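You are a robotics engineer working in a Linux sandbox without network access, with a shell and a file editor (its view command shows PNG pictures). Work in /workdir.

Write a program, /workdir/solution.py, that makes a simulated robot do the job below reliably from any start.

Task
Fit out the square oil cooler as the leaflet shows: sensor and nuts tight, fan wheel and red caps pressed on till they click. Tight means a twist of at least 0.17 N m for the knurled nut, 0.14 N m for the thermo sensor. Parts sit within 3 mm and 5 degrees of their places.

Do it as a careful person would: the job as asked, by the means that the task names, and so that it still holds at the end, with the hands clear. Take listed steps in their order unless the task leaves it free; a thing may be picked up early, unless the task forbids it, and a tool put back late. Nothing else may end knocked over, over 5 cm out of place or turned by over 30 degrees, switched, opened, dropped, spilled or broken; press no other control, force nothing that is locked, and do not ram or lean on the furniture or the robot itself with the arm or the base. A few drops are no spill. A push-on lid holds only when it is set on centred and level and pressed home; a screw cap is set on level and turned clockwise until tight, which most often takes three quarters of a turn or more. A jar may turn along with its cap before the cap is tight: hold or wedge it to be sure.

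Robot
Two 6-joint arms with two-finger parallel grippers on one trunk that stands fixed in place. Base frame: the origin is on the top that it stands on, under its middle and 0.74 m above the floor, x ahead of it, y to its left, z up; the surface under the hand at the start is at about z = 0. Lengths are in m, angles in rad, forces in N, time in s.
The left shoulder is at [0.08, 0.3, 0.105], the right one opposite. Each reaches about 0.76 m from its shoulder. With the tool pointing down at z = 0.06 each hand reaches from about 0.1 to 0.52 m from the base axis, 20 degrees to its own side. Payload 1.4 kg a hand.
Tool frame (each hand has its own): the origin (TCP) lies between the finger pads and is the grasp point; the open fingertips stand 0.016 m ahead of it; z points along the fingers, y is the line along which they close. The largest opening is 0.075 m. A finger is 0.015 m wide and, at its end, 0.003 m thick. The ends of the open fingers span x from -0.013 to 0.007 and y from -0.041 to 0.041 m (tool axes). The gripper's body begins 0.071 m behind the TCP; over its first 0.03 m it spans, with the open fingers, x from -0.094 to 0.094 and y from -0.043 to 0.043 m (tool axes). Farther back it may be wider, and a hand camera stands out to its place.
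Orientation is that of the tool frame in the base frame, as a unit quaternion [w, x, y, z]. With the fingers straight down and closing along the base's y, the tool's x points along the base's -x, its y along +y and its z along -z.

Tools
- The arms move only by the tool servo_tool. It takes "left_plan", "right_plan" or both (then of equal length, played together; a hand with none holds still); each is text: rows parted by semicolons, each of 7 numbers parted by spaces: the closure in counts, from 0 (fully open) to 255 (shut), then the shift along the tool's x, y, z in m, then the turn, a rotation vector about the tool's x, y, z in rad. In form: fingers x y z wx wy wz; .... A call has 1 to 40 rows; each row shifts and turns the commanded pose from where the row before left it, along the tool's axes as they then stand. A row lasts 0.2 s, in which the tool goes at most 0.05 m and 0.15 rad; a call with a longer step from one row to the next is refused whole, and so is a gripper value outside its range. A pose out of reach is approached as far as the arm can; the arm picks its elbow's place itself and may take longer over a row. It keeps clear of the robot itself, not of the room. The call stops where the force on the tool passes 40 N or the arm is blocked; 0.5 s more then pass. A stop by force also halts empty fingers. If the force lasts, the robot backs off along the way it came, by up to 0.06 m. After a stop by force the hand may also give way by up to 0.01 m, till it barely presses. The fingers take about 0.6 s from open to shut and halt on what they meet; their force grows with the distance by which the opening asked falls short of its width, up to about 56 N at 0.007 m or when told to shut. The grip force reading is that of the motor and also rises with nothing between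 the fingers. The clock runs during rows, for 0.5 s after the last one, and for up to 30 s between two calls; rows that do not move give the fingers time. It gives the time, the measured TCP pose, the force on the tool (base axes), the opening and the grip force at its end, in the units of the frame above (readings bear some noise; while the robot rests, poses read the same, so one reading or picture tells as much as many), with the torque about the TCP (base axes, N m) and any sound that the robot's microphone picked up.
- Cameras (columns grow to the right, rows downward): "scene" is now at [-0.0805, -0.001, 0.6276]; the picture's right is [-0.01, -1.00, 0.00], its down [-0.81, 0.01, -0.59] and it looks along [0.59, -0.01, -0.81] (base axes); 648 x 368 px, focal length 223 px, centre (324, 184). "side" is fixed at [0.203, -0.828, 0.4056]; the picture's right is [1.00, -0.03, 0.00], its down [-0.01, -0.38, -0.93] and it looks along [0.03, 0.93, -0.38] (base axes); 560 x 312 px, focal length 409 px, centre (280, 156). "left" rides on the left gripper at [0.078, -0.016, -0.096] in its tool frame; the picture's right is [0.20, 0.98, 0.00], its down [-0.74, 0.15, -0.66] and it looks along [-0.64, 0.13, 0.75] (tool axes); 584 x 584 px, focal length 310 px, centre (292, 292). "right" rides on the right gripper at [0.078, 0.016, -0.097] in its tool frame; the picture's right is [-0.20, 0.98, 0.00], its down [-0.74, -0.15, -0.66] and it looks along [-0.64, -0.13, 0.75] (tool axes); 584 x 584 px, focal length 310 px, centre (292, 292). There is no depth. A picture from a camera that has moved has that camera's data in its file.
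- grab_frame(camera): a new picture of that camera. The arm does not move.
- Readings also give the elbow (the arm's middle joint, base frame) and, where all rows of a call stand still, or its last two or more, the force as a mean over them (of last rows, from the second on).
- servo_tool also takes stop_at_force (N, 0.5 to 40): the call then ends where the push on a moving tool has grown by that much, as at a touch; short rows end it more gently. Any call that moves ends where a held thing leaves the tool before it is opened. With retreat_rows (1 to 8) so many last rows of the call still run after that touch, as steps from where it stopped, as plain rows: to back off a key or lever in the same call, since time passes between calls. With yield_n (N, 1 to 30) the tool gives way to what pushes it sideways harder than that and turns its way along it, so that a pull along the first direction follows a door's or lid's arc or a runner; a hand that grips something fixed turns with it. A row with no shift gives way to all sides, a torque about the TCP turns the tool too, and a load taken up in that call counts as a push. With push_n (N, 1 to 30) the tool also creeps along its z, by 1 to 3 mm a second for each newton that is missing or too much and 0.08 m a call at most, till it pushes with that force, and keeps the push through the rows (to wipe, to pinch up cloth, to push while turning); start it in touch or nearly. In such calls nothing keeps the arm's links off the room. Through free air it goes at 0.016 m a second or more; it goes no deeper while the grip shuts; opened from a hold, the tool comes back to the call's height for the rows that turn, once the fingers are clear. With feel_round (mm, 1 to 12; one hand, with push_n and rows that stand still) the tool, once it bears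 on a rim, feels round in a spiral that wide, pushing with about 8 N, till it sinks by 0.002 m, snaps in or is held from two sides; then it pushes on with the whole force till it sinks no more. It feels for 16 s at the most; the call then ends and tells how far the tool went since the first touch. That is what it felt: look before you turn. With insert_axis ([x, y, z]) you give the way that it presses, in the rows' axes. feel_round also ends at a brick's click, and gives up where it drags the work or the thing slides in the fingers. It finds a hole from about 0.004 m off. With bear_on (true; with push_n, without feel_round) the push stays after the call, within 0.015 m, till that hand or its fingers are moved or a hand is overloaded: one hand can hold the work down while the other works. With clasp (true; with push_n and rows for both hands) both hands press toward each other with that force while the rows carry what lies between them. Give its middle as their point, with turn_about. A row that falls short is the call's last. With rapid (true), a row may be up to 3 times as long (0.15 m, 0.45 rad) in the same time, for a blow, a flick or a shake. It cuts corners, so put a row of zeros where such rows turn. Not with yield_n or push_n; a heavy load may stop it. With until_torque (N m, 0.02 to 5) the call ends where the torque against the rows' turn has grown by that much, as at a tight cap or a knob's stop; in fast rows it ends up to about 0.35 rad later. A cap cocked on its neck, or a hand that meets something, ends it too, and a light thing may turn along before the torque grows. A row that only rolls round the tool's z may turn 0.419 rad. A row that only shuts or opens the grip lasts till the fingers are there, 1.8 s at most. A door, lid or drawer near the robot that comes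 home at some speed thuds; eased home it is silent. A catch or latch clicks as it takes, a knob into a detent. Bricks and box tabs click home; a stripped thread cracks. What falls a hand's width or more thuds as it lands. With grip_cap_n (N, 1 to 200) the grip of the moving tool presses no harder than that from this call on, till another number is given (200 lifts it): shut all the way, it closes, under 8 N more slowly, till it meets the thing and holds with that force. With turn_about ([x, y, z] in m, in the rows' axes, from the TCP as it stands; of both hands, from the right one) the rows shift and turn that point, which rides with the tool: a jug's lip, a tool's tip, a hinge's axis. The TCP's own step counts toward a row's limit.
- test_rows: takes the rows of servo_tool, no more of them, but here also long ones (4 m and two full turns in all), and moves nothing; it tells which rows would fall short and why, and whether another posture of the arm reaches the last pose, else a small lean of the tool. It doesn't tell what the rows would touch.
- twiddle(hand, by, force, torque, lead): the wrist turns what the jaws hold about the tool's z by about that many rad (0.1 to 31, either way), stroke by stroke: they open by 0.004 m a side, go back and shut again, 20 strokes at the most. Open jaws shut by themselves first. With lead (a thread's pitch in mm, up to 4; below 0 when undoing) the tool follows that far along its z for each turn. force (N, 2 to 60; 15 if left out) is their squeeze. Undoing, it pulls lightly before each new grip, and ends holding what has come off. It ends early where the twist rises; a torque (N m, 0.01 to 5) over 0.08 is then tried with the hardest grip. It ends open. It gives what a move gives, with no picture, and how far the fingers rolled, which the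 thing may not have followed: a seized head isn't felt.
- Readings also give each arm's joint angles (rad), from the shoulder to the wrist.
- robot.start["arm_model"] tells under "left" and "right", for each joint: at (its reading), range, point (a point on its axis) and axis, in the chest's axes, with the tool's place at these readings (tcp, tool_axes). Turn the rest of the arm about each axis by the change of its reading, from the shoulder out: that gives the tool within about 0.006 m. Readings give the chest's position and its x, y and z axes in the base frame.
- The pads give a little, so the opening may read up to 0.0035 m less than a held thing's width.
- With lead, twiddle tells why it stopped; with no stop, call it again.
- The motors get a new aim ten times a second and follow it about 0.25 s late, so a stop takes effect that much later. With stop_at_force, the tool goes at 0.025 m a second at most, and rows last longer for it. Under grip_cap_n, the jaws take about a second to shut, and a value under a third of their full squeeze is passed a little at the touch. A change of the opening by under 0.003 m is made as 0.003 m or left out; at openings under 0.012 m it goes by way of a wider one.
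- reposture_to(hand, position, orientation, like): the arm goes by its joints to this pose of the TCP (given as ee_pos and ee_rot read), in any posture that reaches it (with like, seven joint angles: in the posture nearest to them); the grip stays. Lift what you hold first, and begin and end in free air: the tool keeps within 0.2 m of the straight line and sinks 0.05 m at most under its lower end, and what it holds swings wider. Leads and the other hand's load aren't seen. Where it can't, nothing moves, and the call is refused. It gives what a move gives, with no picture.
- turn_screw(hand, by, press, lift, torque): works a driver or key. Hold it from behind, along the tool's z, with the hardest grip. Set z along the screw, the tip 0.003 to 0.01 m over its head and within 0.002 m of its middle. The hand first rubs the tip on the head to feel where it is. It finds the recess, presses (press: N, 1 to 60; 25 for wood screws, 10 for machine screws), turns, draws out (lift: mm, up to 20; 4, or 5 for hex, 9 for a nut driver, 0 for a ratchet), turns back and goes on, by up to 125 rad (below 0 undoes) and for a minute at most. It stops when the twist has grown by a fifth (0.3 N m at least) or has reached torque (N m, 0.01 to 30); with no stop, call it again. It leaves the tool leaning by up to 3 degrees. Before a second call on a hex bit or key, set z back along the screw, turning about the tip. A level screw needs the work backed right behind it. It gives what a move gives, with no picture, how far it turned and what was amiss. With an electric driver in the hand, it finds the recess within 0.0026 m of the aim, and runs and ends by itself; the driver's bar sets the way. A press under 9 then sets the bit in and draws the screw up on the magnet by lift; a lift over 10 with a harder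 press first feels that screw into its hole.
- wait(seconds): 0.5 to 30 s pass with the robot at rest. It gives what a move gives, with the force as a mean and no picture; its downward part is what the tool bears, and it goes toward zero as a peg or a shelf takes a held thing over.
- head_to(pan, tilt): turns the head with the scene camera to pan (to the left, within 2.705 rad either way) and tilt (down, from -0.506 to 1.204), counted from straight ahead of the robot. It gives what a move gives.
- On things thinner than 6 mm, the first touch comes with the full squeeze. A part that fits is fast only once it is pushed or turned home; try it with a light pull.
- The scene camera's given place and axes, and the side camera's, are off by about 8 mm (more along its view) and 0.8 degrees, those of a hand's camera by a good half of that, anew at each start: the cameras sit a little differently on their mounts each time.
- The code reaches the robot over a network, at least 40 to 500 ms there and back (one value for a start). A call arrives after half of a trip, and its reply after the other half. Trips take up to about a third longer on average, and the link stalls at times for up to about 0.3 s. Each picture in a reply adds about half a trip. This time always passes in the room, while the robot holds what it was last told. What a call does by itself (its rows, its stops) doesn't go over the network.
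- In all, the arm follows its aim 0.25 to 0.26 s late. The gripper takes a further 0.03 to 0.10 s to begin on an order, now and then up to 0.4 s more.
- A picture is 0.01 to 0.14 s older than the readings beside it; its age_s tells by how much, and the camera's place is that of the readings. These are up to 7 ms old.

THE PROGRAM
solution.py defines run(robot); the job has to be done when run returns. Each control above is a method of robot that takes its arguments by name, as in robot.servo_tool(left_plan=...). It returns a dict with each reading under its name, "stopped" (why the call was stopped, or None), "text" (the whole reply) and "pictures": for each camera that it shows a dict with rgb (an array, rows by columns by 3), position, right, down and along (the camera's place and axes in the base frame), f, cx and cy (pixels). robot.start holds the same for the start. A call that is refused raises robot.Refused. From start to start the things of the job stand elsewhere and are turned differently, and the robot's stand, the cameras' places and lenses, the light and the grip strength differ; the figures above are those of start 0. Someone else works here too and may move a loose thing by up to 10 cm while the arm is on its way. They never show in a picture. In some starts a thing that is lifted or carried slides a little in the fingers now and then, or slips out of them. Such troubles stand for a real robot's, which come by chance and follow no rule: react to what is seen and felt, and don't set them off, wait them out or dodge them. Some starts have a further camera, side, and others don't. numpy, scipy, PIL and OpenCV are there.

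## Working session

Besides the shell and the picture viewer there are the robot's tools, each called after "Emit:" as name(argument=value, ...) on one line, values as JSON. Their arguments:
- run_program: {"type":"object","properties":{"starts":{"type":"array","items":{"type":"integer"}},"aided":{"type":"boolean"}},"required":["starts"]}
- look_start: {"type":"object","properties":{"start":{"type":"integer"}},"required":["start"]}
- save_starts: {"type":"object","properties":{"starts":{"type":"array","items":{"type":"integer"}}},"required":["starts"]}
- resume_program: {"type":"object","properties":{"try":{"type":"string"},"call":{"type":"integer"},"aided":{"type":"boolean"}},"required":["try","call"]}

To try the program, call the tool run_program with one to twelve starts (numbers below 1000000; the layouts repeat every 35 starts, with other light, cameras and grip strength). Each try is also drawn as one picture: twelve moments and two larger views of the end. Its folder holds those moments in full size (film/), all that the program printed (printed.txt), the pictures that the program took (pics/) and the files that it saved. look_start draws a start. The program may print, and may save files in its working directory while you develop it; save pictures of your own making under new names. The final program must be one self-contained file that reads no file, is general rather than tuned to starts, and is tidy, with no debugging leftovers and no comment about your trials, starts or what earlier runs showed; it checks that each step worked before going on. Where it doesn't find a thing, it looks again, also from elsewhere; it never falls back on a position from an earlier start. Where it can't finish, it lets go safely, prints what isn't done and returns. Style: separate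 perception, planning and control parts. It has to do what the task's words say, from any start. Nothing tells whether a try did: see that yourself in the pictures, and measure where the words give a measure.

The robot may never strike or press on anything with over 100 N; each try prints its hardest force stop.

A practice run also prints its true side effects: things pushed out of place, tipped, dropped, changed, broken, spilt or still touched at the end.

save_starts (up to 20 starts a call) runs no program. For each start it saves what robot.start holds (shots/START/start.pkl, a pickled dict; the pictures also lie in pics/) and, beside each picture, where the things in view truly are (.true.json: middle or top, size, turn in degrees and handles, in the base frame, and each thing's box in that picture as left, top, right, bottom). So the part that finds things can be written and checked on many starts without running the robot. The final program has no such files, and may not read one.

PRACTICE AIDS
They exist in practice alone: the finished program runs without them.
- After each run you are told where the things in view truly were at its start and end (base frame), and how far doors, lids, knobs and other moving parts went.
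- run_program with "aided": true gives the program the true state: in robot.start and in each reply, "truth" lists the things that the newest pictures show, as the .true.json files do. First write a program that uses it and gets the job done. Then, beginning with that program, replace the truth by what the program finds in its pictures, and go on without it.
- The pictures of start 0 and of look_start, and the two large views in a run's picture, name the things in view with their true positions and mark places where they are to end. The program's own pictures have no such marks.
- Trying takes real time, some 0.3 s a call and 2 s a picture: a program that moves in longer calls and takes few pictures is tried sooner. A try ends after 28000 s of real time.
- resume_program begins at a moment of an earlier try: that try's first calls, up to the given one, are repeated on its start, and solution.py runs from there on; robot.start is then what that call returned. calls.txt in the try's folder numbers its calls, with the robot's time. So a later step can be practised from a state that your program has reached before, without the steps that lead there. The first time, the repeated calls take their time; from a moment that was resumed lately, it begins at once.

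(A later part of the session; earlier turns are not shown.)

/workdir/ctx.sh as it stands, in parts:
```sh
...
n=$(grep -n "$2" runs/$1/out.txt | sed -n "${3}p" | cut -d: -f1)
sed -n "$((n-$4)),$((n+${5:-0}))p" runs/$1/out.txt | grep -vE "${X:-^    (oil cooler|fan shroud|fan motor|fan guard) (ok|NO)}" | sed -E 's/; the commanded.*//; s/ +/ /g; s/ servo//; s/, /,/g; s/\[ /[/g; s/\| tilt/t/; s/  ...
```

Emit:
run_program(starts=[6,8,9,12,14,27,29,15,17,18,20,21], aided=true)

```text
start 6: the program ran to its end; ended at 1399 s after 669 calls; force stops 0; side effects: none; picture: runs/020_start6/film.png
truly, at the start (base frame, m): square oil cooler middle [0.289, 0.125, 0.069], turned -83.0 degrees; fan shroud middle [0.225, 0.427, 0.03], turned -180.0 degrees; fan motor middle [0.484, 0.361, 0.02], turned 133.0 degrees; fan guard middle [0.239, -0.177, 0.009], turned -83.0 degrees; rubber spacer middle [0.48, 0.012, 0.006], turned -68.0 degrees; rubber spacer middle [0.498, 0.073, 0.006], turned -55.0 degrees; rubber spacer middle [0.521, -0.218, 0.006], turned 9.0 degrees; rubber spacer middle [0.419, -0.121, 0.006], turned -81.0 degrees; fan wheel middle [0.488, 0.498, 0.012], turned -119.0 degrees; knurled nut middle [0.616, -0.176, 0.008], turned -107.0 degrees; knurled nut middle [0.486, -0.17, 0.008], turned 94.0 degrees; knurled nut middle [0.42, -0.279, 0.008], turned -159.0 degrees; knurled nut middle [0.474, -0.127, 0.008], turned 171.0 degrees; port cap middle [0.454, 0.257, 0.008], turned 124.0 degrees; port cap middle [0.341, 0.378, 0.008], turned 120.0 degrees; thermo sensor middle [0.619, -0.245, 0.018], turned 152.0 degrees
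truly, at the end (base frame, m): square oil cooler middle [0.29, 0.125, 0.069], turned -83.0 degrees; fan shroud middle [0.29, 0.124, 0.087], turned 97.0 degrees; fan motor middle [0.29, 0.125, 0.081], turned 110.0 degrees; fan guard middle [0.289, 0.125, 0.125], turned -83.0 degrees; rubber spacer middle [0.228, 0.045, 0.051], turned -73.0 degrees; rubber spacer middle [0.371, 0.063, 0.051], turned 116.0 degrees; rubber spacer middle [0.353, 0.206, 0.051], turned 36.0 degrees; fan wheel middle [0.29, 0.126, 0.101], turned -176.0 degrees; knurled nut middle [0.371, 0.063, 0.129], turned -43.0 degrees; knurled nut middle [0.228, 0.045, 0.129], turned 113.0 degrees; knurled nut middle [0.352, 0.206, 0.129], turned -70.0 degrees; knurled nut middle [0.209, 0.187, 0.129], turned 153.0 degrees; port cap middle [0.265, 0.007, 0.06], turned 71.0 degrees; port cap middle [0.236, 0.233, 0.059], turned 86.0 degrees; thermo sensor middle [0.344, 0.017, 0.065], turned -72.0 degrees; scrap tray middle [0.3, -0.36, 0.013], turned -90.0 degrees
The oil cooler is fitted out.
calls 669 views 120 real s 3530

start 8: the program ran to its end; ended at 1243 s after 593 calls; force stops 0; side effects: none; picture: runs/020_start8/film.png
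truly, at the start (base frame, m): square oil cooler middle [0.29, 0.301, 0.069], turned -11.0 degrees; fan shroud middle [0.293, 0.533, 0.03], turned 94.0 degrees; fan motor middle [0.485, 0.349, 0.02], turned -92.0 degrees; fan guard middle [0.209, -0.115, 0.009], turned 68.0 degrees; rubber spacer middle [0.633, -0.064, 0.006], turned 10.0 degrees; rubber spacer middle [0.42, -0.094, 0.006], turned -93.0 degrees; rubber spacer middle [0.45, -0.22, 0.006], turned 138.0 degrees; rubber spacer middle [0.464, 0.054, 0.006], turned 100.0 degrees; fan wheel middle [0.49, 0.567, 0.012], turned 173.0 degrees; knurled nut middle [0.226, 0.122, 0.008], turned 27.0 degrees; knurled nut middle [0.192, 0.031, 0.008], turned -175.0 degrees; knurled nut middle [0.412, 0.079, 0.008], turned -41.0 degrees; knurled nut middle [0.518, -0.196, 0.008], turned 134.0 degrees; port cap middle [0.162, 0.123, 0.008], turned -143.0 degrees; port cap middle [0.344, 0.143, 0.008], turned 15.0 degrees; thermo sensor middle [0.306, 0.084, 0.018], turned -23.0 degrees
truly, at the end (base frame, m): square oil cooler middle [0.289, 0.301, 0.069], turned -11.0 degrees; fan shroud middle [0.289, 0.302, 0.087], turned 80.0 degrees; fan motor middle [0.289, 0.301, 0.081], turned -103.0 degrees; fan guard middle [0.289, 0.302, 0.125], turned 170.0 degrees; rubber spacer middle [0.373, 0.359, 0.051], turned 112.0 degrees; rubber spacer middle [0.232, 0.385, 0.051], turned -15.0 degrees; rubber spacer middle [0.347, 0.217, 0.051], turned -162.0 degrees; rubber spacer middle [0.206, 0.244, 0.051], turned 131.0 degrees; fan wheel middle [0.288, 0.302, 0.101], turned -106.0 degrees; knurled nut middle [0.205, 0.244, 0.129], turned -8.0 degrees; knurled nut middle [0.232, 0.385, 0.129], turned -121.0 degrees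; knurled nut middle [0.347, 0.217, 0.129], turned -69.0 degrees; knurled nut middle [0.374, 0.359, 0.129], turned 180.0 degrees; port cap middle [0.17, 0.283, 0.06], turned -63.0 degrees; port cap middle [0.394, 0.241, 0.059], turned 36.0 degrees; thermo sensor middle [0.409, 0.319, 0.065], turned 30.0 degrees
The oil cooler is fitted out.
calls 593 views 112 real s 3094

start 9: the program ran to its end; ended at 1443 s after 646 calls; force stops 0; side effects: none; picture: runs/020_start9/film.png
truly, at the start (base frame, m): square oil cooler middle [0.299, 0.277, 0.069], turned -74.0 degrees; fan shroud middle [0.18, 0.556, 0.03], turned -109.0 degrees; fan motor middle [0.472, 0.385, 0.02], turned -79.0 degrees; fan guard middle [0.208, -0.035, 0.009], turned -153.0 degrees; rubber spacer middle [0.624, 0.015, 0.006], turned -22.0 degrees; rubber spacer middle [0.398, 0.061, 0.006], turned -173.0 degrees; rubber spacer middle [0.446, -0.01, 0.006], turned 25.0 degrees; rubber spacer middle [0.57, -0.09, 0.006], turned 7.0 degrees; fan wheel middle [0.578, 0.642, 0.012], turned 101.0 degrees; knurled nut middle [0.484, 0.145, 0.008], turned -84.0 degrees; knurled nut middle [0.482, 0.045, 0.008], turned -132.0 degrees; knurled nut middle [0.391, 0.009, 0.008], turned 61.0 degrees; knurled nut middle [0.549, -0.023, 0.008], turned -150.0 degrees; port cap middle [0.478, 0.297, 0.008], turned 49.0 degrees; port cap middle [0.332, 0.511, 0.008], turned -111.0 degrees; thermo sensor middle [0.348, 0.082, 0.018], turned 165.0 degrees
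truly, at the end (base frame, m): square oil cooler middle [0.299, 0.277, 0.069], turned -73.0 degrees; fan shroud middle [0.3, 0.278, 0.087], turned -163.0 degrees; fan motor middle [0.3, 0.278, 0.081], turned -132.0 degrees; fan guard middle [0.3, 0.278, 0.125], turned -73.0 degrees; rubber spacer middle [0.389, 0.229, 0.051], turned 65.0 degrees; rubber spacer middle [0.209, 0.326, 0.051], turned -111.0 degrees; rubber spacer middle [0.25, 0.188, 0.051], turned 30.0 degrees; fan wheel middle [0.301, 0.278, 0.101], turned 68.0 degrees; knurled nut middle [0.251, 0.188, 0.129], turned -115.0 degrees; knurled nut middle [0.347, 0.367, 0.129], turned 174.0 degrees; knurled nut middle [0.21, 0.326, 0.129], turned 60.0 degrees; knurled nut middle [0.389, 0.229, 0.129], turned -110.0 degrees; port cap middle [0.294, 0.157, 0.059], turned 77.0 degrees; port cap middle [0.228, 0.375, 0.059], turned -124.0 degrees; thermo sensor middle [0.37, 0.18, 0.065], turned -172.0 degrees; scrap tray middle [0.3, -0.21, 0.013], turned -90.0 degrees
Setback: the rubber spacer does not lie as it seemed to.
Setback: the rubber spacer does not lie as it seemed to.
Setback: the knurled nut slipped out of the fingers.
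Setback: the knurled nut does not lie as it seemed to.
The oil cooler is fitted out.
calls 646 views 120 real s 3541

start 12: the program ran to its end; ended at 1355 s after 680 calls; force stops 0; side effects: none; picture: runs/020_start12/film.png
truly, at the start (base frame, m): square oil cooler middle [0.291, 0.187, 0.069], turned -97.0 degrees; fan shroud middle [0.195, 0.463, 0.03], turned -152.0 degrees; fan motor middle [0.462, 0.26, 0.02], turned -62.0 degrees; fan guard middle [0.195, -0.085, 0.009], turned -149.0 degrees; rubber spacer middle [0.434, 0.182, 0.006], turned 134.0 degrees; rubber spacer middle [0.447, -0.101, 0.006], turned -58.0 degrees; rubber spacer middle [0.423, -0.155, 0.006], turned 115.0 degrees; rubber spacer middle [0.412, -0.007, 0.006], turned -77.0 degrees; fan wheel middle [0.59, 0.502, 0.012], turned -95.0 degrees; knurled nut middle [0.384, -0.111, 0.008], turned -78.0 degrees; knurled nut middle [0.489, -0.154, 0.008], turned -141.0 degrees; knurled nut middle [0.688, -0.078, 0.008], turned 55.0 degrees; knurled nut middle [0.34, -0.212, 0.008], turned 148.0 degrees; port cap middle [0.429, 0.075, 0.008], turned -64.0 degrees; port cap middle [0.476, 0.371, 0.008], turned 138.0 degrees; thermo sensor middle [0.466, 0.01, 0.018], turned -118.0 degrees
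truly, at the end (base frame, m): square oil cooler middle [0.292, 0.186, 0.069], turned -97.0 degrees; fan shroud middle [0.292, 0.185, 0.087], turned 173.0 degrees; fan motor middle [0.292, 0.186, 0.081], turned -59.0 degrees; fan guard middle [0.292, 0.185, 0.125], turned -97.0 degrees; rubber spacer middle [0.372, 0.249, 0.051], turned 10.0 degrees; rubber spacer middle [0.355, 0.107, 0.051], turned 160.0 degrees; rubber spacer middle [0.211, 0.124, 0.051], turned -94.0 degrees; fan wheel middle [0.291, 0.186, 0.101], turned -122.0 degrees; knurled nut middle [0.229, 0.266, 0.129], turned -87.0 degrees; knurled nut middle [0.372, 0.249, 0.129], turned -75.0 degrees; knurled nut middle [0.354, 0.106, 0.129], turned 101.0 degrees; knurled nut middle [0.212, 0.124, 0.129], turned 112.0 degrees; port cap middle [0.238, 0.078, 0.059], turned -101.0 degrees; thermo sensor middle [0.318, 0.068, 0.065], turned -112.0 degrees; scrap tray middle [0.3, -0.31, 0.013], turned -90.0 degrees; burnt insulator middle [0.42, -0.31, 0.016], turned 90.0 degrees
Setback: the knurled nut slipped out of the fingers.
Setback: the knurled nut does not lie as it seemed to.
The oil cooler is fitted out.
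calls 680 views 120 real s 3354

start 14: the program ran to its end; ended at 1440 s after 646 calls; force stops 0; side effects: none; picture: runs/020_start14/film.png
truly, at the start (base frame, m): square oil cooler middle [0.259, 0.121, 0.069], turned -91.0 degrees; fan shroud middle [0.227, 0.48, 0.03], turned 60.0 degrees; fan motor middle [0.4, 0.324, 0.02], turned 174.0 degrees; fan guard middle [0.257, -0.138, 0.009], turned -167.0 degrees; rubber spacer middle [0.404, -0.043, 0.006], turned -53.0 degrees; rubber spacer middle [0.624, -0.113, 0.006], turned -130.0 degrees; rubber spacer middle [0.446, -0.234, 0.006], turned -66.0 degrees; rubber spacer middle [0.533, -0.095, 0.006], turned 36.0 degrees; fan wheel middle [0.578, 0.467, 0.012], turned -131.0 degrees; knurled nut middle [0.467, -0.105, 0.008], turned 80.0 degrees; knurled nut middle [0.618, -0.182, 0.008], turned -98.0 degrees; knurled nut middle [0.394, 0.029, 0.008], turned -57.0 degrees; knurled nut middle [0.252, -0.265, 0.008], turned -164.0 degrees; port cap middle [0.388, 0.152, 0.008], turned -59.0 degrees; port cap middle [0.167, 0.309, 0.008], turned -106.0 degrees; thermo sensor middle [0.38, 0.228, 0.018], turned -102.0 degrees
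truly, at the end (base frame, m): square oil cooler middle [0.259, 0.121, 0.069], turned -91.0 degrees; fan shroud middle [0.259, 0.121, 0.087], turned -1.0 degrees; fan motor middle [0.259, 0.121, 0.081], turned 122.0 degrees; fan guard middle [0.26, 0.122, 0.125], turned 179.0 degrees; rubber spacer middle [0.333, 0.192, 0.051], turned -6.0 degrees; rubber spacer middle [0.186, 0.05, 0.051], turned 45.0 degrees; fan wheel middle [0.259, 0.122, 0.101], turned 175.0 degrees; knurled nut middle [0.186, 0.051, 0.129], turned 70.0 degrees; knurled nut middle [0.33, 0.048, 0.129], turned -106.0 degrees; knurled nut middle [0.189, 0.195, 0.129], turned 150.0 degrees; knurled nut middle [0.333, 0.192, 0.129], turned 174.0 degrees; port cap middle [0.217, 0.008, 0.059], turned -100.0 degrees; port cap middle [0.221, 0.236, 0.059], turned 172.0 degrees; thermo sensor middle [0.297, 0.007, 0.065], turned -140.0 degrees; scrap tray middle [0.25, -0.36, 0.013], turned -90.0 degrees; burnt insulator middle [0.37, -0.36, 0.016], turned 90.0 degrees
The oil cooler is fitted out.
calls 646 views 118 real s 3688

start 27: the program ran to its end; ended at 1315 s after 570 calls; force stops 0; side effects: none; picture: runs/020_start27/film.png
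truly, at the start (base frame, m): square oil cooler middle [0.275, 0.24, 0.069], turned -90.0 degrees; fan shroud middle [0.169, 0.539, 0.03], turned -77.0 degrees; fan motor middle [0.419, 0.248, 0.02], turned 15.0 degrees; fan guard middle [0.169, -0.089, 0.009], turned -2.0 degrees; rubber spacer middle [0.325, -0.144, 0.006], turned -96.0 degrees; rubber spacer middle [0.442, 0.024, 0.006], turned 81.0 degrees; rubber spacer middle [0.416, -0.037, 0.006], turned 128.0 degrees; rubber spacer middle [0.463, -0.106, 0.006], turned 125.0 degrees; fan wheel middle [0.521, 0.585, 0.012], turned -40.0 degrees; knurled nut middle [0.563, -0.101, 0.008], turned 112.0 degrees; knurled nut middle [0.546, -0.017, 0.008], turned -22.0 degrees; knurled nut middle [0.187, 0.066, 0.008], turned -27.0 degrees; knurled nut middle [0.263, 0.026, 0.008], turned -70.0 degrees; port cap middle [0.299, 0.452, 0.008], turned 113.0 degrees; port cap middle [0.452, 0.181, 0.008], turned -4.0 degrees; thermo sensor middle [0.381, 0.026, 0.018], turned -144.0 degrees
truly, at the end (base frame, m): square oil cooler middle [0.275, 0.24, 0.069], turned -90.0 degrees; fan shroud middle [0.275, 0.24, 0.087], turned 180.0 degrees; fan motor middle [0.275, 0.24, 0.081], turned 34.0 degrees; fan guard middle [0.275, 0.241, 0.125], turned 90.0 degrees; rubber spacer middle [0.347, 0.312, 0.051], turned -38.0 degrees; rubber spacer middle [0.204, 0.313, 0.051], turned 166.0 degrees; rubber spacer middle [0.203, 0.169, 0.051], turned 126.0 degrees; rubber spacer middle [0.346, 0.168, 0.051], turned 175.0 degrees; fan wheel middle [0.274, 0.24, 0.101], turned -93.0 degrees; knurled nut middle [0.347, 0.168, 0.129], turned 166.0 degrees; knurled nut middle [0.347, 0.312, 0.129], turned -1.0 degrees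; knurled nut middle [0.203, 0.313, 0.129], turned -3.0 degrees; knurled nut middle [0.203, 0.169, 0.129], turned -132.0 degrees; port cap middle [0.234, 0.126, 0.059], turned 85.0 degrees; thermo sensor middle [0.314, 0.126, 0.065], turned -109.0 degrees; scrap tray middle [0.25, -0.26, 0.013], turned -90.0 degrees
The oil cooler is fitted out.
calls 570 views 106 real s 3237

start 29: the program ran to its end; ended at 1451 s after 686 calls; force stops 0; side effects: none; picture: runs/020_start29/film.png
truly, at the start (base frame, m): square oil cooler middle [0.325, 0.29, 0.069], turned -90.0 degrees; fan shroud middle [0.218, 0.572, 0.03], turned -56.0 degrees; fan motor middle [0.466, 0.4, 0.02], turned -87.0 degrees; fan guard middle [0.217, 0.01, 0.009], turned 127.0 degrees; rubber spacer middle [0.454, 0.182, 0.006], turned 18.0 degrees; rubber spacer middle [0.498, 0.283, 0.006], turned -170.0 degrees; rubber spacer middle [0.474, 0.235, 0.006], turned 51.0 degrees; rubber spacer middle [0.469, 0.128, 0.006], turned -167.0 degrees; fan wheel middle [0.526, 0.616, 0.012], turned -138.0 degrees; knurled nut middle [0.46, 0.021, 0.008], turned -44.0 degrees; knurled nut middle [0.578, 0.044, 0.008], turned -94.0 degrees; knurled nut middle [0.401, 0.057, 0.008], turned -98.0 degrees; knurled nut middle [0.557, -0.027, 0.008], turned 123.0 degrees; port cap middle [0.366, 0.587, 0.008], turned -76.0 degrees; port cap middle [0.446, 0.325, 0.008], turned -72.0 degrees; thermo sensor middle [0.665, 0.015, 0.018], turned 36.0 degrees
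truly, at the end (base frame, m): square oil cooler middle [0.326, 0.29, 0.069], turned -90.0 degrees; fan shroud middle [0.326, 0.29, 0.087], turned -90.0 degrees; fan motor middle [0.325, 0.29, 0.081], turned -77.0 degrees; fan guard middle [0.326, 0.29, 0.125], turned 180.0 degrees; rubber spacer middle [0.254, 0.362, 0.051], turned 29.0 degrees; rubber spacer middle [0.399, 0.362, 0.051], turned -100.0 degrees; rubber spacer middle [0.254, 0.218, 0.051], turned 55.0 degrees; rubber spacer middle [0.399, 0.218, 0.051], turned -169.0 degrees; fan wheel middle [0.325, 0.291, 0.101], turned -175.0 degrees; knurled nut middle [0.254, 0.218, 0.129], turned -116.0 degrees; knurled nut middle [0.399, 0.362, 0.129], turned -53.0 degrees; knurled nut middle [0.255, 0.362, 0.129], turned -108.0 degrees; knurled nut middle [0.398, 0.218, 0.129], turned -171.0 degrees; port cap middle [0.287, 0.404, 0.059], turned -85.0 degrees; port cap middle [0.286, 0.176, 0.059], turned -86.0 degrees; thermo sensor middle [0.366, 0.176, 0.065], turned 130.0 degrees
Setback: the oil cooler is not where it was.
Setback: the port cap does not lie as it seemed to.
Setback: the port cap needs another grip.
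The oil cooler is fitted out.
calls 686 views 128 real s 3779

start 15: the program ran to its end; ended at 2701 s after 1466 calls; force stops 2, the hardest at 40 N; side effects: none; picture: runs/020_start15/film.png
truly, at the start (base frame, m): square oil cooler middle [0.297, 0.187, 0.069], turned -90.0 degrees; fan shroud middle [0.242, 0.457, 0.03], turned 160.0 degrees; fan motor middle [0.484, 0.411, 0.02], turned -151.0 degrees; fan guard middle [0.174, -0.07, 0.009], turned -173.0 degrees; rubber spacer middle [0.328, -0.062, 0.006], turned -54.0 degrees; rubber spacer middle [0.479, 0.24, 0.006], turned -101.0 degrees; rubber spacer middle [0.51, -0.203, 0.006], turned -17.0 degrees; rubber spacer middle [0.563, -0.06, 0.006], turned -61.0 degrees; fan wheel middle [0.512, 0.541, 0.012], turned -93.0 degrees; knurled nut middle [0.379, -0.02, 0.008], turned 17.0 degrees; knurled nut middle [0.42, 0.257, 0.008], turned 122.0 degrees; knurled nut middle [0.594, -0.129, 0.008], turned 119.0 degrees; knurled nut middle [0.479, -0.108, 0.008], turned 9.0 degrees; port cap middle [0.499, 0.284, 0.008], turned 99.0 degrees; port cap middle [0.441, 0.188, 0.008], turned -13.0 degrees; thermo sensor middle [0.466, -0.157, 0.018], turned 42.0 degrees
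truly, at the end (base frame, m): square oil cooler middle [0.297, 0.187, 0.069], turned -90.0 degrees; fan shroud middle [0.297, 0.187, 0.085], turned 90.0 degrees; fan motor middle [0.297, 0.187, 0.079], turned -179.0 degrees; fan guard middle [0.297, 0.187, 0.123], turned -90.0 degrees; rubber spacer middle [0.224, 0.115, 0.051], turned -37.0 degrees; rubber spacer middle [0.409, -0.086, 0.006], turned -44.0 degrees; rubber spacer middle [0.224, 0.259, 0.051], turned 33.0 degrees; fan wheel middle [0.297, 0.186, 0.099], turned -45.0 degrees; knurled nut middle [0.248, 0.108, 0.053], turned 63.0 degrees; knurled nut middle [0.225, 0.259, 0.129], turned 123.0 degrees; knurled nut middle [0.369, 0.115, 0.135], turned -149.0 degrees; knurled nut middle [0.396, -0.05, 0.01], turned 58.0 degrees; port cap middle [0.499, 0.232, 0.008], turned -89.0 degrees; port cap middle [0.242, 0.616, 0.008], turned -115.0 degrees; thermo sensor middle [0.471, -0.08, 0.012], turned -129.0 degrees; scrap tray middle [0.3, -0.31, 0.013], turned -90.0 degrees
ack: the port cap does not go on.
Setback: the port cap does not go on.
Setback: the port cap does not go on.
Setback: the port cap does not go on.
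Setback: the port cap does not go on.
Setback: the port cap does not go on.
GAVE UP port cap
Setback: the rubber spacer slipped out of the fingers.
Setback: the rubber spacer does not lie as it seemed to.
Setback: the rubber spacer does not lie as it seemed to.
Setback: the rubber spacer does not lie as it seemed to.
Setback: the rubber spacer does not lie as it seemed to.
Setback: the rubber spacer slipped out of the fingers.
Setback: there is no way to move the rubber spacer.
Setback: there is no way to move the rubber spacer.
Setback: there is no way to move the rubber spacer.
Setback: there is no way to move the rubber spacer.
Setback: there is no way to move the rubber spacer.
Setback: there is no way to move the rubber spacer.
GAVE UP rubber spacer
Setback: there is no way to move the rubber spacer.
Setback: there is no way to move the rubber spacer.
Setback: there is no way to move the rubber spacer.
Setback: there is no way to move the rubber spacer.
Setback: there is no way to move the rubber spacer.
Setback: there is no way to move the rubber spacer.
Setback: there is no way to move the rubber spacer.
GAVE UP rubber spacer
Setback: the arm was held up on its way.
Setback: the arm was held up on its way.
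Setback: the knurled nut slipped out of the fingers.
Setback: the knurled nut does not lie as it seemed to.
Setback: the knurled nut does not go on.
Setback: the knurled nut does not go on.
Setback: the knurled nut slipped out of the fingers.
Setback: the knurled nut does not lie as it seemed to.
Setback: the knurled nut does not lie as it seemed to.
Setback: there is no way to move the knurled nut.
Setback: there is no way to move the knurled nut.
Setback: there is no way to move the knurled nut.
Setback: there is no way to move the knurled nut.
GAVE UP knurled nut
Setback: the knurled nut slipped out of the fingers.
Setback: the knurled nut does not lie as it seemed to.
Setback: the knurled nut does not lie as it seemed to.
Setback: the knurled nut does not lie as it seemed to.
Setback: the arm was held up on its way.
Setback: the knurled nut does not lie as it seemed to.
Setback: the arm was held up on its way.
GAVE UP knurled nut
Setback: the knurled nut slipped out of the fingers.
Setback: the knurled nut does not lie as it seemed to.
The oil cooler is fitted out.
calls 1466 views 276 real s 4469

start 17: the program ran to its end; ended at 1451 s after 702 calls; force stops 0; side effects: none; picture: runs/020_start17/film.png
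truly, at the start (base frame, m): square oil cooler middle [0.279, 0.194, 0.069], turned -93.0 degrees; fan shroud middle [0.341, 0.529, 0.03], turned -81.0 degrees; fan motor middle [0.285, 0.387, 0.02], turned 113.0 degrees; fan guard middle [0.276, -0.06, 0.009], turned 180.0 degrees; rubber spacer middle [0.492, 0.196, 0.006], turned -8.0 degrees; rubber spacer middle [0.473, -0.079, 0.006], turned 28.0 degrees; rubber spacer middle [0.483, -0.168, 0.006], turned -177.0 degrees; rubber spacer middle [0.423, -0.19, 0.006], turned -94.0 degrees; fan wheel middle [0.57, 0.555, 0.012], turned -105.0 degrees; knurled nut middle [0.499, 0.001, 0.008], turned -73.0 degrees; knurled nut middle [0.392, -0.249, 0.008], turned 97.0 degrees; knurled nut middle [0.603, -0.199, 0.008], turned -16.0 degrees; knurled nut middle [0.531, -0.087, 0.008], turned -20.0 degrees; port cap middle [0.449, 0.312, 0.008], turned -174.0 degrees; port cap middle [0.456, 0.252, 0.008], turned 147.0 degrees; thermo sensor middle [0.457, 0.144, 0.018], turned -4.0 degrees
truly, at the end (base frame, m): square oil cooler middle [0.279, 0.194, 0.069], turned -93.0 degrees; fan shroud middle [0.279, 0.193, 0.087], turned 177.0 degrees; fan motor middle [0.279, 0.193, 0.081], turned 60.0 degrees; fan guard middle [0.279, 0.194, 0.126], turned 177.0 degrees; rubber spacer middle [0.21, 0.269, 0.051], turned 56.0 degrees; rubber spacer middle [0.321, 0.009, 0.01], turned 51.0 degrees; fan wheel middle [0.279, 0.194, 0.101], turned -147.0 degrees; knurled nut middle [0.21, 0.269, 0.135], turned -11.0 degrees; knurled nut middle [0.474, -0.083, 0.008], turned -180.0 degrees; knurled nut middle [0.354, 0.262, 0.135], turned -78.0 degrees; knurled nut middle [0.203, 0.125, 0.135], turned 54.0 degrees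; port cap middle [0.244, 0.309, 0.059], turned 139.0 degrees; port cap middle [0.233, 0.082, 0.059], turned -15.0 degrees; thermo sensor middle [0.313, 0.078, 0.069], turned 108.0 degrees; scrap tray middle [0.3, -0.31, 0.013], turned -90.0 degrees; burnt insulator middle [0.42, -0.31, 0.016], turned 90.0 degrees
Setback: the thermo sensor slipped out of the fingers.
Setback: the thermo sensor does not lie as it seemed to.
Setback: the port cap slipped out of the fingers.
Setback: the port cap does not lie as it seemed to.
Setback: the port cap slipped out of the fingers.
Setback: the port cap does not lie as it seemed to.
Setback: the rubber spacer does not lie as it seemed to.
Setback: the rubber spacer slipped out of the fingers.
Setback: the rubber spacer does not lie as it seemed to.
Setback: the rubber spacer slipped out of the fingers.
Setback: there is no way to move the rubber spacer.
Setback: there is no way to move the rubber spacer.
Setback: there is no way to move the rubber spacer.
Setback: there is no way to move the rubber spacer.
Setback: there is no way to move the rubber spacer.
Setback: there is no way to move the rubber spacer.
GAVE UP rubber spacer
Setback: the rubber spacer slipped out of the fingers.
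Setback: the rubber spacer does not lie as it seemed to.
Setback: the knurled nut slipped out of the fingers.
Setback: the knurled nut does not lie as it seemed to.
Setback: the knurled nut slipped out of the fingers.
Setback: the knurled nut does not lie as it seemed to.
Setback: the knurled nut needs another grip.
Setback: the knurled nut slipped out of the fingers.
Setback: the knurled nut does not lie as it seemed to.
Setback: the knurled nut does not lie as it seemed to.
Setback: the knurled nut does not lie as it seemed to.
Setback: the knurled nut is not to be found.
Setback: the knurled nut does not lie as it seemed to.
Setback: the knurled nut slipped out of the fingers.
Setback: the knurled nut does not lie as it seemed to.
Setback: the knurled nut does not lie as it seemed to.
Setback: there is no way to move the knurled nut.
Setback: there is no way to move the knurled nut.
Setback: there is no way to move the knurled nut.
Setback: there is no way to move the knurled nut.
GAVE UP knurled nut
The oil cooler is fitted out.
calls 702 views 155 real s 2140

start 18: the program ran to its end; ended at 5020 s after 2748 calls; force stops 0; side effects: none; picture: runs/020_start18/film.png
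truly, at the start (base frame, m): square oil cooler middle [0.335, 0.089, 0.069], turned 101.0 degrees; fan shroud middle [0.248, 0.408, 0.03], turned 32.0 degrees; fan motor middle [0.484, 0.29, 0.02], turned 35.0 degrees; fan guard middle [0.254, -0.165, 0.009], turned -94.0 degrees; rubber spacer middle [0.409, -0.144, 0.006], turned -102.0 degrees; rubber spacer middle [0.463, -0.25, 0.006], turned 113.0 degrees; rubber spacer middle [0.541, -0.255, 0.006], turned 77.0 degrees; rubber spacer middle [0.358, -0.28, 0.006], turned 133.0 degrees; fan wheel middle [0.506, 0.448, 0.012], turned 62.0 degrees; knurled nut middle [0.489, -0.09, 0.008], turned 117.0 degrees; knurled nut middle [0.393, -0.196, 0.008], turned 51.0 degrees; knurled nut middle [0.466, -0.315, 0.008], turned 23.0 degrees; knurled nut middle [0.411, -0.281, 0.008], turned -131.0 degrees; port cap middle [0.488, 0.096, 0.008], turned -67.0 degrees; port cap middle [0.494, -0.017, 0.008], turned 106.0 degrees; thermo sensor middle [0.498, -0.192, 0.018], turned 20.0 degrees
truly, at the end (base frame, m): square oil cooler middle [0.335, 0.089, 0.069], turned 101.0 degrees; fan shroud middle [0.335, 0.088, 0.087], turned -79.0 degrees; fan motor middle [0.335, 0.089, 0.081], turned -15.0 degrees; fan guard middle [0.335, 0.09, 0.126], turned -79.0 degrees; rubber spacer middle [0.251, 0.146, 0.051], turned 44.0 degrees; rubber spacer middle [0.365, -0.056, 0.006], turned -176.0 degrees; rubber spacer middle [0.419, 0.032, 0.051], turned 176.0 degrees; rubber spacer middle [0.392, 0.173, 0.051], turned -28.0 degrees; fan wheel middle [0.335, 0.088, 0.101], turned 2.0 degrees; knurled nut middle [0.251, 0.146, 0.135], turned 113.0 degrees; knurled nut middle [0.392, 0.173, 0.135], turned -4.0 degrees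; knurled nut middle [0.419, 0.032, 0.135], turned 118.0 degrees; knurled nut middle [0.307, -0.022, 0.053], turned -86.0 degrees; port cap middle [0.164, -0.001, 0.008], turned -27.0 degrees; port cap middle [0.353, 0.504, 0.008], turned -82.0 degrees; thermo sensor middle [0.274, 0.194, 0.069], turned 61.0 degrees
t cap does not go on.
Setback: the port cap does not go on.
Setback: the port cap does not go on.
Setback: the port cap does not go on.
Setback: the port cap does not go on.
Setback: the port cap does not go on.
Setback: the port cap does not go on.
Setback: the port cap does not go on.
Setback: the port cap does not go on.
Setback: the port cap does not go on.
Setback: the port cap does not go on.
Setback: the port cap does not go on.
Setback: the port cap does not go on.
Setback: the port cap does not go on.
Setback: the port cap does not go on.
Setback: the port cap does not go on.
GAVE UP port cap
Setback: the rubber spacer slipped out of the fingers.
Setback: the rubber spacer does not lie as it seemed to.
Setback: the rubber spacer slipped out of the fingers.
Setback: the rubber spacer does not lie as it seemed to.
Setback: the rubber spacer does not lie as it seemed to.
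Setback: the rubber spacer slipped out of the fingers.
Setback: the rubber spacer does not lie as it seemed to.
Setback: the rubber spacer does not lie as it seemed to.
Setback: there is no way to move the rubber spacer.
Setback: there is no way to move the rubber spacer.
Setback: there is no way to move the rubber spacer.
Setback: there is no way to move the rubber spacer.
GAVE UP rubber spacer
Setback: the rubber spacer slipped out of the fingers.
Setback: the rubber spacer does not lie as it seemed to.
Setback: a pose is out of the arm's reach.
Setback: a pose is out of the arm's reach.
Setback: a pose is out of the arm's reach.
Setback: the knurled nut needs another grip.
Setback: the knurled nut slipped out of the fingers.
Setback: the knurled nut does not lie as it seemed to.
Setback: the knurled nut does not lie as it seemed to.
Setback: the knurled nut does not lie as it seemed to.
Setback: the knurled nut needs another grip.
Setback: the knurled nut slipped out of the fingers.
Setback: the knurled nut does not lie as it seemed to.
Setback: the knurled nut slipped out of the fingers.
Setback: the knurled nut does not lie as it seemed to.
Setback: the knurled nut does not lie as it seemed to.
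Setback: there is no way to move the knurled nut.
Setback: there is no way to move the knurled nut.
Setback: there is no way to move the knurled nut.
Setback: there is no way to move the knurled nut.
GAVE UP knurled nut
Setback: the knurled nut slipped out of the fingers.
Setback: the knurled nut does not lie as it seemed to.
The oil cooler is fitted out.
calls 2748 views 529 real s 7937

start 20: the program did not end by itself; ended at 839 s after 470 calls; force stops 0; side effects: fan motor was dropped, not set down; fan shroud was dropped, not set down; fan guard was dropped, not set down; fan wheel was dropped, not set down; picture: runs/020_start20/film.png
truly, at the start (base frame, m): square oil cooler middle [0.234, 0.113, 0.069], turned 104.0 degrees; fan shroud middle [0.282, 0.397, 0.03], turned -19.0 degrees; fan motor middle [0.461, 0.203, 0.02], turned 162.0 degrees; fan guard middle [0.267, -0.159, 0.009], turned 171.0 degrees; rubber spacer middle [0.473, -0.164, 0.006], turned -169.0 degrees; rubber spacer middle [0.387, -0.279, 0.006], turned 33.0 degrees; rubber spacer middle [0.419, 0.11, 0.006], turned -107.0 degrees; rubber spacer middle [0.544, -0.3, 0.006], turned -150.0 degrees; fan wheel middle [0.514, 0.435, 0.012], turned -168.0 degrees; knurled nut middle [0.447, -0.242, 0.008], turned 179.0 degrees; knurled nut middle [0.444, -0.043, 0.008], turned 8.0 degrees; knurled nut middle [0.443, -0.35, 0.008], turned -42.0 degrees; knurled nut middle [0.508, -0.25, 0.008], turned 3.0 degrees; port cap middle [0.4, 0.193, 0.008], turned -75.0 degrees; port cap middle [0.451, 0.009, 0.008], turned 150.0 degrees; thermo sensor middle [0.448, -0.115, 0.018], turned 144.0 degrees
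truly, at the end (base frame, m): square oil cooler middle [0.233, 0.114, 0.069], turned 104.0 degrees; fan shroud middle [0.233, 0.114, 0.087], turned -76.0 degrees; fan motor middle [0.233, 0.114, 0.081], turned 4.0 degrees; fan guard middle [0.273, -0.096, 0.033], turned 180.0 degrees; rubber spacer middle [0.286, 0.202, 0.051], turned -135.0 degrees; rubber spacer middle [0.181, 0.027, 0.051], turned 107.0 degrees; rubber spacer middle [0.146, 0.166, 0.051], turned -122.0 degrees; rubber spacer middle [0.321, 0.061, 0.051], turned 52.0 degrees; fan wheel middle [0.233, 0.114, 0.101], turned 86.0 degrees; knurled nut middle [0.447, -0.242, 0.008], turned 179.0 degrees; knurled nut middle [0.444, -0.043, 0.008], turned 8.0 degrees; knurled nut middle [0.443, -0.35, 0.008], turned -42.0 degrees; knurled nut middle [0.508, -0.25, 0.008], turned 3.0 degrees; port cap middle [0.245, 0.234, 0.059], turned -121.0 degrees; port cap middle [0.3, 0.013, 0.059], turned 174.0 degrees; thermo sensor middle [0.167, 0.215, 0.069], turned 135.0 degrees
Setback: the thermo sensor slipped out of the fingers.
Setback: the thermo sensor does not lie as it seemed to.
Setback: the arm would meet the robot's body.
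Setback: the rubber spacer does not lie as it seemed to.
Setback: the fan shroud slipped out of the fingers.
Setback: the fan motor slipped out of the fingers.
Setback: the fan motor does not lie as it seemed to.
Setback: the fan motor does not lie as it seemed to.
Setback: the fan motor does not lie as it seemed to.
Setback: the fan wheel slipped out of the fingers.
Setback: the fan guard slipped out of the fingers.

start 21: the program ran to its end; ended at 582 s after 308 calls; force stops 0; side effects: none; picture: runs/020_start21/film.png
truly, at the start (base frame, m): square oil cooler middle [0.293, 0.092, 0.069], turned -80.0 degrees; fan shroud middle [0.234, 0.375, 0.03], turned 120.0 degrees; fan motor middle [0.456, 0.219, 0.02], turned -64.0 degrees; fan guard middle [0.358, -0.176, 0.009], turned -89.0 degrees; rubber spacer middle [0.472, -0.028, 0.006], turned -69.0 degrees; rubber spacer middle [0.473, -0.122, 0.006], turned 163.0 degrees; rubber spacer middle [0.621, -0.191, 0.006], turned -15.0 degrees; rubber spacer middle [0.444, 0.024, 0.006], turned 144.0 degrees; fan wheel middle [0.563, 0.43, 0.012], turned 115.0 degrees; knurled nut middle [0.356, -0.318, 0.008], turned 153.0 degrees; knurled nut middle [0.449, -0.294, 0.008], turned 109.0 degrees; knurled nut middle [0.479, -0.227, 0.008], turned 109.0 degrees; knurled nut middle [0.669, -0.23, 0.008], turned 140.0 degrees; port cap middle [0.446, 0.123, 0.008], turned -2.0 degrees; port cap middle [0.499, 0.096, 0.008], turned 143.0 degrees; thermo sensor middle [0.544, -0.22, 0.018], turned -94.0 degrees
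truly, at the end (base frame, m): square oil cooler middle [0.293, 0.092, 0.069], turned -80.0 degrees; fan shroud middle [0.294, 0.093, 0.087], turned 100.0 degrees; fan motor middle [0.327, 0.074, 0.093], turned -96.0 degrees; fan guard middle [0.358, -0.176, 0.009], turned -89.0 degrees; rubber spacer middle [0.235, 0.009, 0.051], turned -167.0 degrees; rubber spacer middle [0.21, 0.151, 0.051], turned 156.0 degrees; fan wheel middle [0.563, 0.43, 0.012], turned 115.0 degrees; knurled nut middle [0.356, -0.318, 0.008], turned 153.0 degrees; knurled nut middle [0.449, -0.294, 0.008], turned 109.0 degrees; knurled nut middle [0.479, -0.227, 0.008], turned 109.0 degrees; knurled nut middle [0.669, -0.23, 0.008], turned 140.0 degrees; port cap middle [0.234, 0.198, 0.059], turned -23.0 degrees; port cap middle [0.274, -0.027, 0.059], turned 154.0 degrees; thermo sensor middle [0.353, -0.012, 0.069], turned -19.0 degrees; scrap tray middle [0.3, -0.41, 0.013], turned -90.0 degrees; burnt insulator middle [0.42, -0.41, 0.016], turned 90.0 degrees
Setback: the thermo sensor slipped out of the fingers.
Setback: the thermo sensor does not lie as it seemed to.
Setback: the arm would meet the robot's body.
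Setback: the fan shroud slipped out of the fingers.
Setback: the fan motor slipped out of the fingers.
Setback: there is no way to move the fan motor.
Setback: there is no way to move the fan motor.
Setback: there is no way to move the fan motor.
Setback: there is no way to move the fan motor.
Setback: there is no way to move the fan motor.
Setback: there is no way to move the fan motor.
Not fitted: fan motor, fan wheel, fan guard, knurled nut, knurled nut, knurled nut, knurled nut
calls 308 views 68 real s 888
```

```bash
cd /workdir; cp -r src src_020
tail -12 runs/020_start20/out.txt | cut -c1-220; ls runs/020_start20; tail -5 runs/020_start20/printed.txt; tail -3 runs/020_start20/calls.txt | cut -c1-200; free -m
```

```text
#465 t830 r servo 4  p [ 261.2 -158.1   57.9] F [0.1, -0.1, -2.9] [0.02, -0.03, 0.01] w 35.7 41.0 
PLAN right score 0.74 lean 20 seat [  0.   0. 117.] cpu 0.0
DROP fan guard row 8 of 15
#466 t833 r servo 9  p [280.1 -42.6 194.8] F [-1.8, -2.3, -2.3] [0.05, -0.01, 0.02] w 43.8 0.0 ['heard: thud']
#467 t836 r servo 1 {'grip_cap_n': 20} p [279.8 -42.2 195. ] F [-1.7, -2.4, -2.6] [0.07, 0.02, 0.01] w 0.0 40.4 
PRINT Setback: the fan guard slipped out of the fingers.
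#468 t837 l servo 1  p [284.  299.5 277.8] F [-0.8, -1.5, -2.4] [0.01, 0.04, 0.02] w 36.0 0.1 
#469 t838 r servo 1  p [279.9 -42.2 195.1] F [-1.8, -1.6, -2.0] [0.05, -0.02, 0.01] w 36.0 0.0 
#470 pic scene view 105
    FALLFIND fan guard (195.1 102.6 152.3 | tilt 7.8 -15.1 yaw 11.6) [196. 100. 160.] T17 False true [273. -96.] z[-1. 68.] tilt 14 yaw 180.0 cpu 3.1
SEARCH []
TAKE fan guard (195.1 102.6 152.3 | tilt 7.8 -15.1 yaw 11.6) real 1308 cpu 176
calls.txt
film
film.png
out.txt
pics
printed.txt
solution.py
Setback: the fan motor does not lie as it seemed to.
Setback: the fan motor does not lie as it seemed to.
Setback: the fan motor does not lie as it seemed to.
Setback: the fan wheel slipped out of the fingers.
Setback: the fan guard slipped out of the fingers.
468 837.0 s servo_tool
469 838.4 s servo_tool
470 838.5 s grab_frame
               total        used        free      shared  buff/cache   available
Mem:            3984         364        3614          13         236        3620
Swap:              0           0           0
```

```bash
cd /workdir; for s in 9 12 15 17; do echo == $s; grep -E 'DROP|FALLFIND|GAVE|^PLAN' runs/020_start$s/out.txt | awk '/DROP|FALLF|GAVE/{k=3} k>0{print;k--}' | sed -E 's/ +/ /g; s/\([^)]*\)//; s/FALLFIND (thermo|port|rubber|knurled|fan)/F/; s/ yaw [-0-9.]+//; s/\. / /g; s/\.\]/]/g; s/score //; s/RELAY.*/RELAY/; s/seat .*/seat/' | sed -z 's/\nPLAN/ P/g' | uniq | cut -c1-170 | head -45; done
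```

```text
== 9
 F nut none true [210 326] z[121 137] tilt 0 cpu 3.1
 F nut  [466 220 8] T2 True true [467 217] z[ 0 16] tilt 0 cpu 0.9 P left 0.82 lean 10 seat
 F nut  [465 219 8] T0 False true [467 217] z[ 0 16] tilt 0 cpu 1.4 P left 0.81 lean 10 seat P left 0.86 lean 10 seat
== 12
 F nut  [163 -20 8] T4 True true [162 -22] z[ 0 16] tilt 0 cpu 4.2 P left 0.66 lean 15 seat
 F nut  [164 -19 8] T3 False true [162 -22] z[ 0 16] tilt 0 cpu 1.2 P left 0.69 lean 15 seat P left 0.73 lean 15 seat
== 15
DROP thermo sensor row 10 of 14
 F sensor  [453 -79 12] T90 True true [471 -80] z[ 0 23] tilt 90 cpu 3.7
GAVE UP thermo sensor P left 0.79 lean 0 seat P left 0.77 lean 0 seat
DROP port cap row 11 of 19
 F cap  [470 307 13] T92 True true [491 305] z[-5 31] tilt 90 cpu 0.7
GAVE UP port cap P left 0.67 lean 5 seat P left 0.74 lean 5 seat
DROP port cap row 7 of 23
 F cap  [477 241 8] T5 True true [498 240] z[-2 30] tilt 138 cpu 1.1 P left 0.59 lean 10 seat
 F cap  [493 406 14] T92 True true [516 405] z[-5 31] tilt 90 cpu 1.9 P left 0.19 lean 105 RELAY
 F cap  [497 406 13] T87 False true [516 405] z[-5 31] tilt 90 cpu 1.1 P left 0.21 lean 100 RELAY P left 0.46 lean 100 RELAY
GAVE UP port cap P left 0.67 lean 1 RELAY P left 0.79 lean 5 seat
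DROP rubber spacer row 8 of 15
 F spacer  [230 117 58] T95 True true [328 -62] z[ 0 12] tilt 0 cpu 4.1 P left 0.35 lean 90 RELAY
 F spacer  [310 -61 6] T1 True true [328 -62] z[ 0 12] tilt 0 cpu 3.9 P left 0.54 lean 5 seat
 F spacer  [543 -59 7] T0 True true [563 -60] z[ 0 12] tilt 0 cpu 2.0 P right 0.59 lean 25 RELAY
 F spacer  [544 -59 6] T1 False true [563 -60] z[ 0 12] tilt 0 cpu 3.1 P right 0.58 lean 25 RELAY P right 0.74 lean 25 RELAY
DROP rubber spacer row 10 of 15
 F spacer  [389 -86 6] T3 True true [409 -86] z[ 0 12] tilt 0 cpu 4.7
 F spacer  [357 208 10] T93 True true [400 255] z[-4 24] tilt 90 cpu 4.9
GAVE UP rubber spacer
GAVE UP rubber spacer P left 0.91 lean 10 seat P left 0.94 lean 10 seat
DROP knurled nut row 7 of 18
 F nut  [471 263 8] T6 True true [494 262] z[ 0 16] tilt 180 cpu 2.0 P left 0.73 lean 10 seat
 F nut  [474 262 8] T0 False true [494 262] z[ 0 16] tilt 180 cpu 1.8 P left 0.80 lean 10 seat P left 0.87 lean 10 seat
DROP knurled nut row 12 of 13
 F nut  [250 103 62] T92 True true [248 108] z[44 61] tilt 178 cpu 1.3 P left 0.31 lean 100 RELAY
 F nut  [ 569 -120 8] T2 True true [ 594 -129] z[ 0 16] tilt 0 cpu 5.2 P right 0.59 lean 20 RELAY
 F nut none true [ 594 -129] z[ 0 16] tilt 0 cpu 0.1
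 F nut none true [ 594 -129] z[ 0 16] tilt 0 cpu 0.7
 F nut none true [ 594 -129] z[ 0 16] tilt 0 cpu 0.1
 F nut none true [ 594 -129] z[ 0 16] tilt 0 cpu 0.7
 F nut none true [ 594 -129] z[ 0 16] tilt 0 cpu 0.1
 F nut  [228 110 55] T173 True true [248 108] z[44 61] tilt 178 cpu 3.6
GAVE UP knurled nut P right 0.86 lean 0 RELAY P right 0.92 lean 0 RELAY
DROP knurled nut row 12 of 27
 F nut  [372 -45 8] T4 True true [393 -45] z[ 0 16] tilt 0 cpu 5.2 P left 0.85 lean 5 seat
 F nut  [ 483 -112 13] T89 True true [ 594 -129] z[ 0 16] tilt 0 cpu 3.0 P right 0.49 lean 40 RELAY
 F nut  [ 567 -131 10] T2 True true [ 594 -129] z[ 0 16] tilt 0 cpu 9.1 P right 0.67 lean 25 RELAY
 F nut none true [ 594 -129] z[ 0 16] tilt 0 cpu 3.4
 F nut none true [ 594 -129] z[ 0 16] tilt 0 cpu 2.2
 F nut none true [ 594 -129] z[ 0 16] tilt 0 cpu 1.2
 F nut  [372 -44 8] T3 True true [393 -45] z[ 0 16] tilt 0 cpu 4.7 P left 0.88 lean 5 seat P left 0.88 lean 5 seat
 F nut  [378 -58 11] T46 False true [396 -50] z[-6 27] tilt 46 cpu 6.8 P left 0.56 lean 15 RELAY
GAVE UP knurled nut P right 0.74 lean 25 RELAY P right 0.80 lean 25 RELAY
DROP knurled nut row 4 of 18
== 17
DROP thermo sensor row 3 of 12
 F sensor  [435 94 12] T90 True true [439 93] z[-6 29] tilt 90 cpu 8.1 P left 0.39 lean 105 RELAY
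 F sensor  [433 95 12] T91 False true [439 93] z[-6 29] tilt 90 cpu 3.5 P left 0.40 lean 105 RELAY P left 0.43 lean 105 RELAY
DROP port cap row 3 of 13
 F cap  [491 314 8] T1 True true [497 312] z[ 0 16] tilt 0 cpu 0.6 P left 0.52 lean 5 seat
 F cap  [491 314 8] T0 False true [497 312] z[ 0 16] tilt 0 cpu 0.7 P left 0.50 lean 10 seat P left 0.73 lean 10 seat
DROP port cap row 2 of 24
 F cap  [455 252 13] T86 True true [460 250] z[-5 31] tilt 90 cpu 0.7 P left 0.39 lean 85 RELAY
 F cap  [455 253 13] T91 False true [460 250] z[-5 31] tilt 90 cpu 0.8 P left 0.37 lean 90 RELAY P left 0.46 lean 90 RELAY
DROP rubber spacer row 4 of 15
 F spacer  [483 238 6] T1 True true [488 235] z[ 0 12] tilt 0 cpu 6.3 P left 0.57 lean 10 seat
 F spacer  [483 238 6] T0 False true [488 235] z[ 0 12] tilt 0 cpu 5.1 P left 0.56 lean 10 seat P left 0.64 lean 10 seat
DROP rubber spacer row 9 of 16
 F spacer  [351 142 10] T89 True true [333 2] z[ 0 19] tilt 23 cpu 5.3
GAVE UP rubber spacer P right 0.78 lean 0 RELAY P right 0.78 lean 0 RELAY
DROP rubber spacer row 9 of 19
 F spacer  [446 -32 6] T1 True true [451 -34] z[ 0 12] tilt 0 cpu 1.7 P left 0.63 lean 15 seat
 F spacer  [445 -32 6] T1 False true [451 -34] z[ 0 12] tilt 0 cpu 4.1 P left 0.63 lean 15 seat P left 0.66 lean 15 seat
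DROP knurled nut row 6 of 18
 F nut  [428 114 8] T1 True true [433 114] z[ 0 16] tilt 0 cpu 5.4 P left 0.63 lean 15 seat
 F nut  [427 115 8] T3 False true [433 114] z[ 0 16] tilt 0 cpu 2.8 P left 0.64 lean 15 seat P left 0.72 lean 15 seat
DROP knurled nut row 2 of 18
 F nut  [526 -85 8] T3 True true [532 -86] z[ 0 16] tilt 0 cpu 3.6 P right 0.76 lean 15 RELAY
 F nut  [523 -85 8] T4 False true [532 -86] z[ 0 16] tilt 0 cpu 5.3 P right 0.76 lean 15 RELAY P right 0.76 lean 20 RELAY
DROP knurled nut row 7 of 16
 F nut  [457 -86 11] T40 True true [469 -86] z[ 0 16] tilt 180 cpu 9.2 P right 0.74 lean 20 RELAY
 F nut  [ 588 -197 8] T3 True true [ 603 -199] z[ 0 16] tilt 0 cpu 5.3 P right 0.44 lean 51 RELAY
 F nut  [ 593 -197 9] T1 False true [ 603 -199] z[ 0 16] tilt 0 cpu 8.9 P right 0.50 lean 35 RELAY P right 0.72 lean 35 RELAY
 F nut  [462 -84 8] T5 True true [469 -86] z[ 0 16] tilt 180 cpu 0.9 P right 0.82 lean 0 RELAY
 F nut  [459 -83 7] T4 False true [469 -86] z[ 0 16] tilt 180 cpu 3.1 P right 0.81 lean 5 RELAY P right 0.84 lean 5 RELAY
DROP knurled nut row 2 of 23
 F nut  [464 -78 10] T41 True true [474 -83] z[ 0 16] tilt 180 cpu 1.5 P left 0.53 lean 15 seat
 F nut  [467 -82 10] T48 False true [474 -83] z[ 0 16] tilt 180 cpu 3.6 P left 0.50 lean 15 seat
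 F nut  [718 -47 12] T87 True true [474 -83] z[ 0 16] tilt 180 cpu 4.7
GAVE UP knurled nut
```

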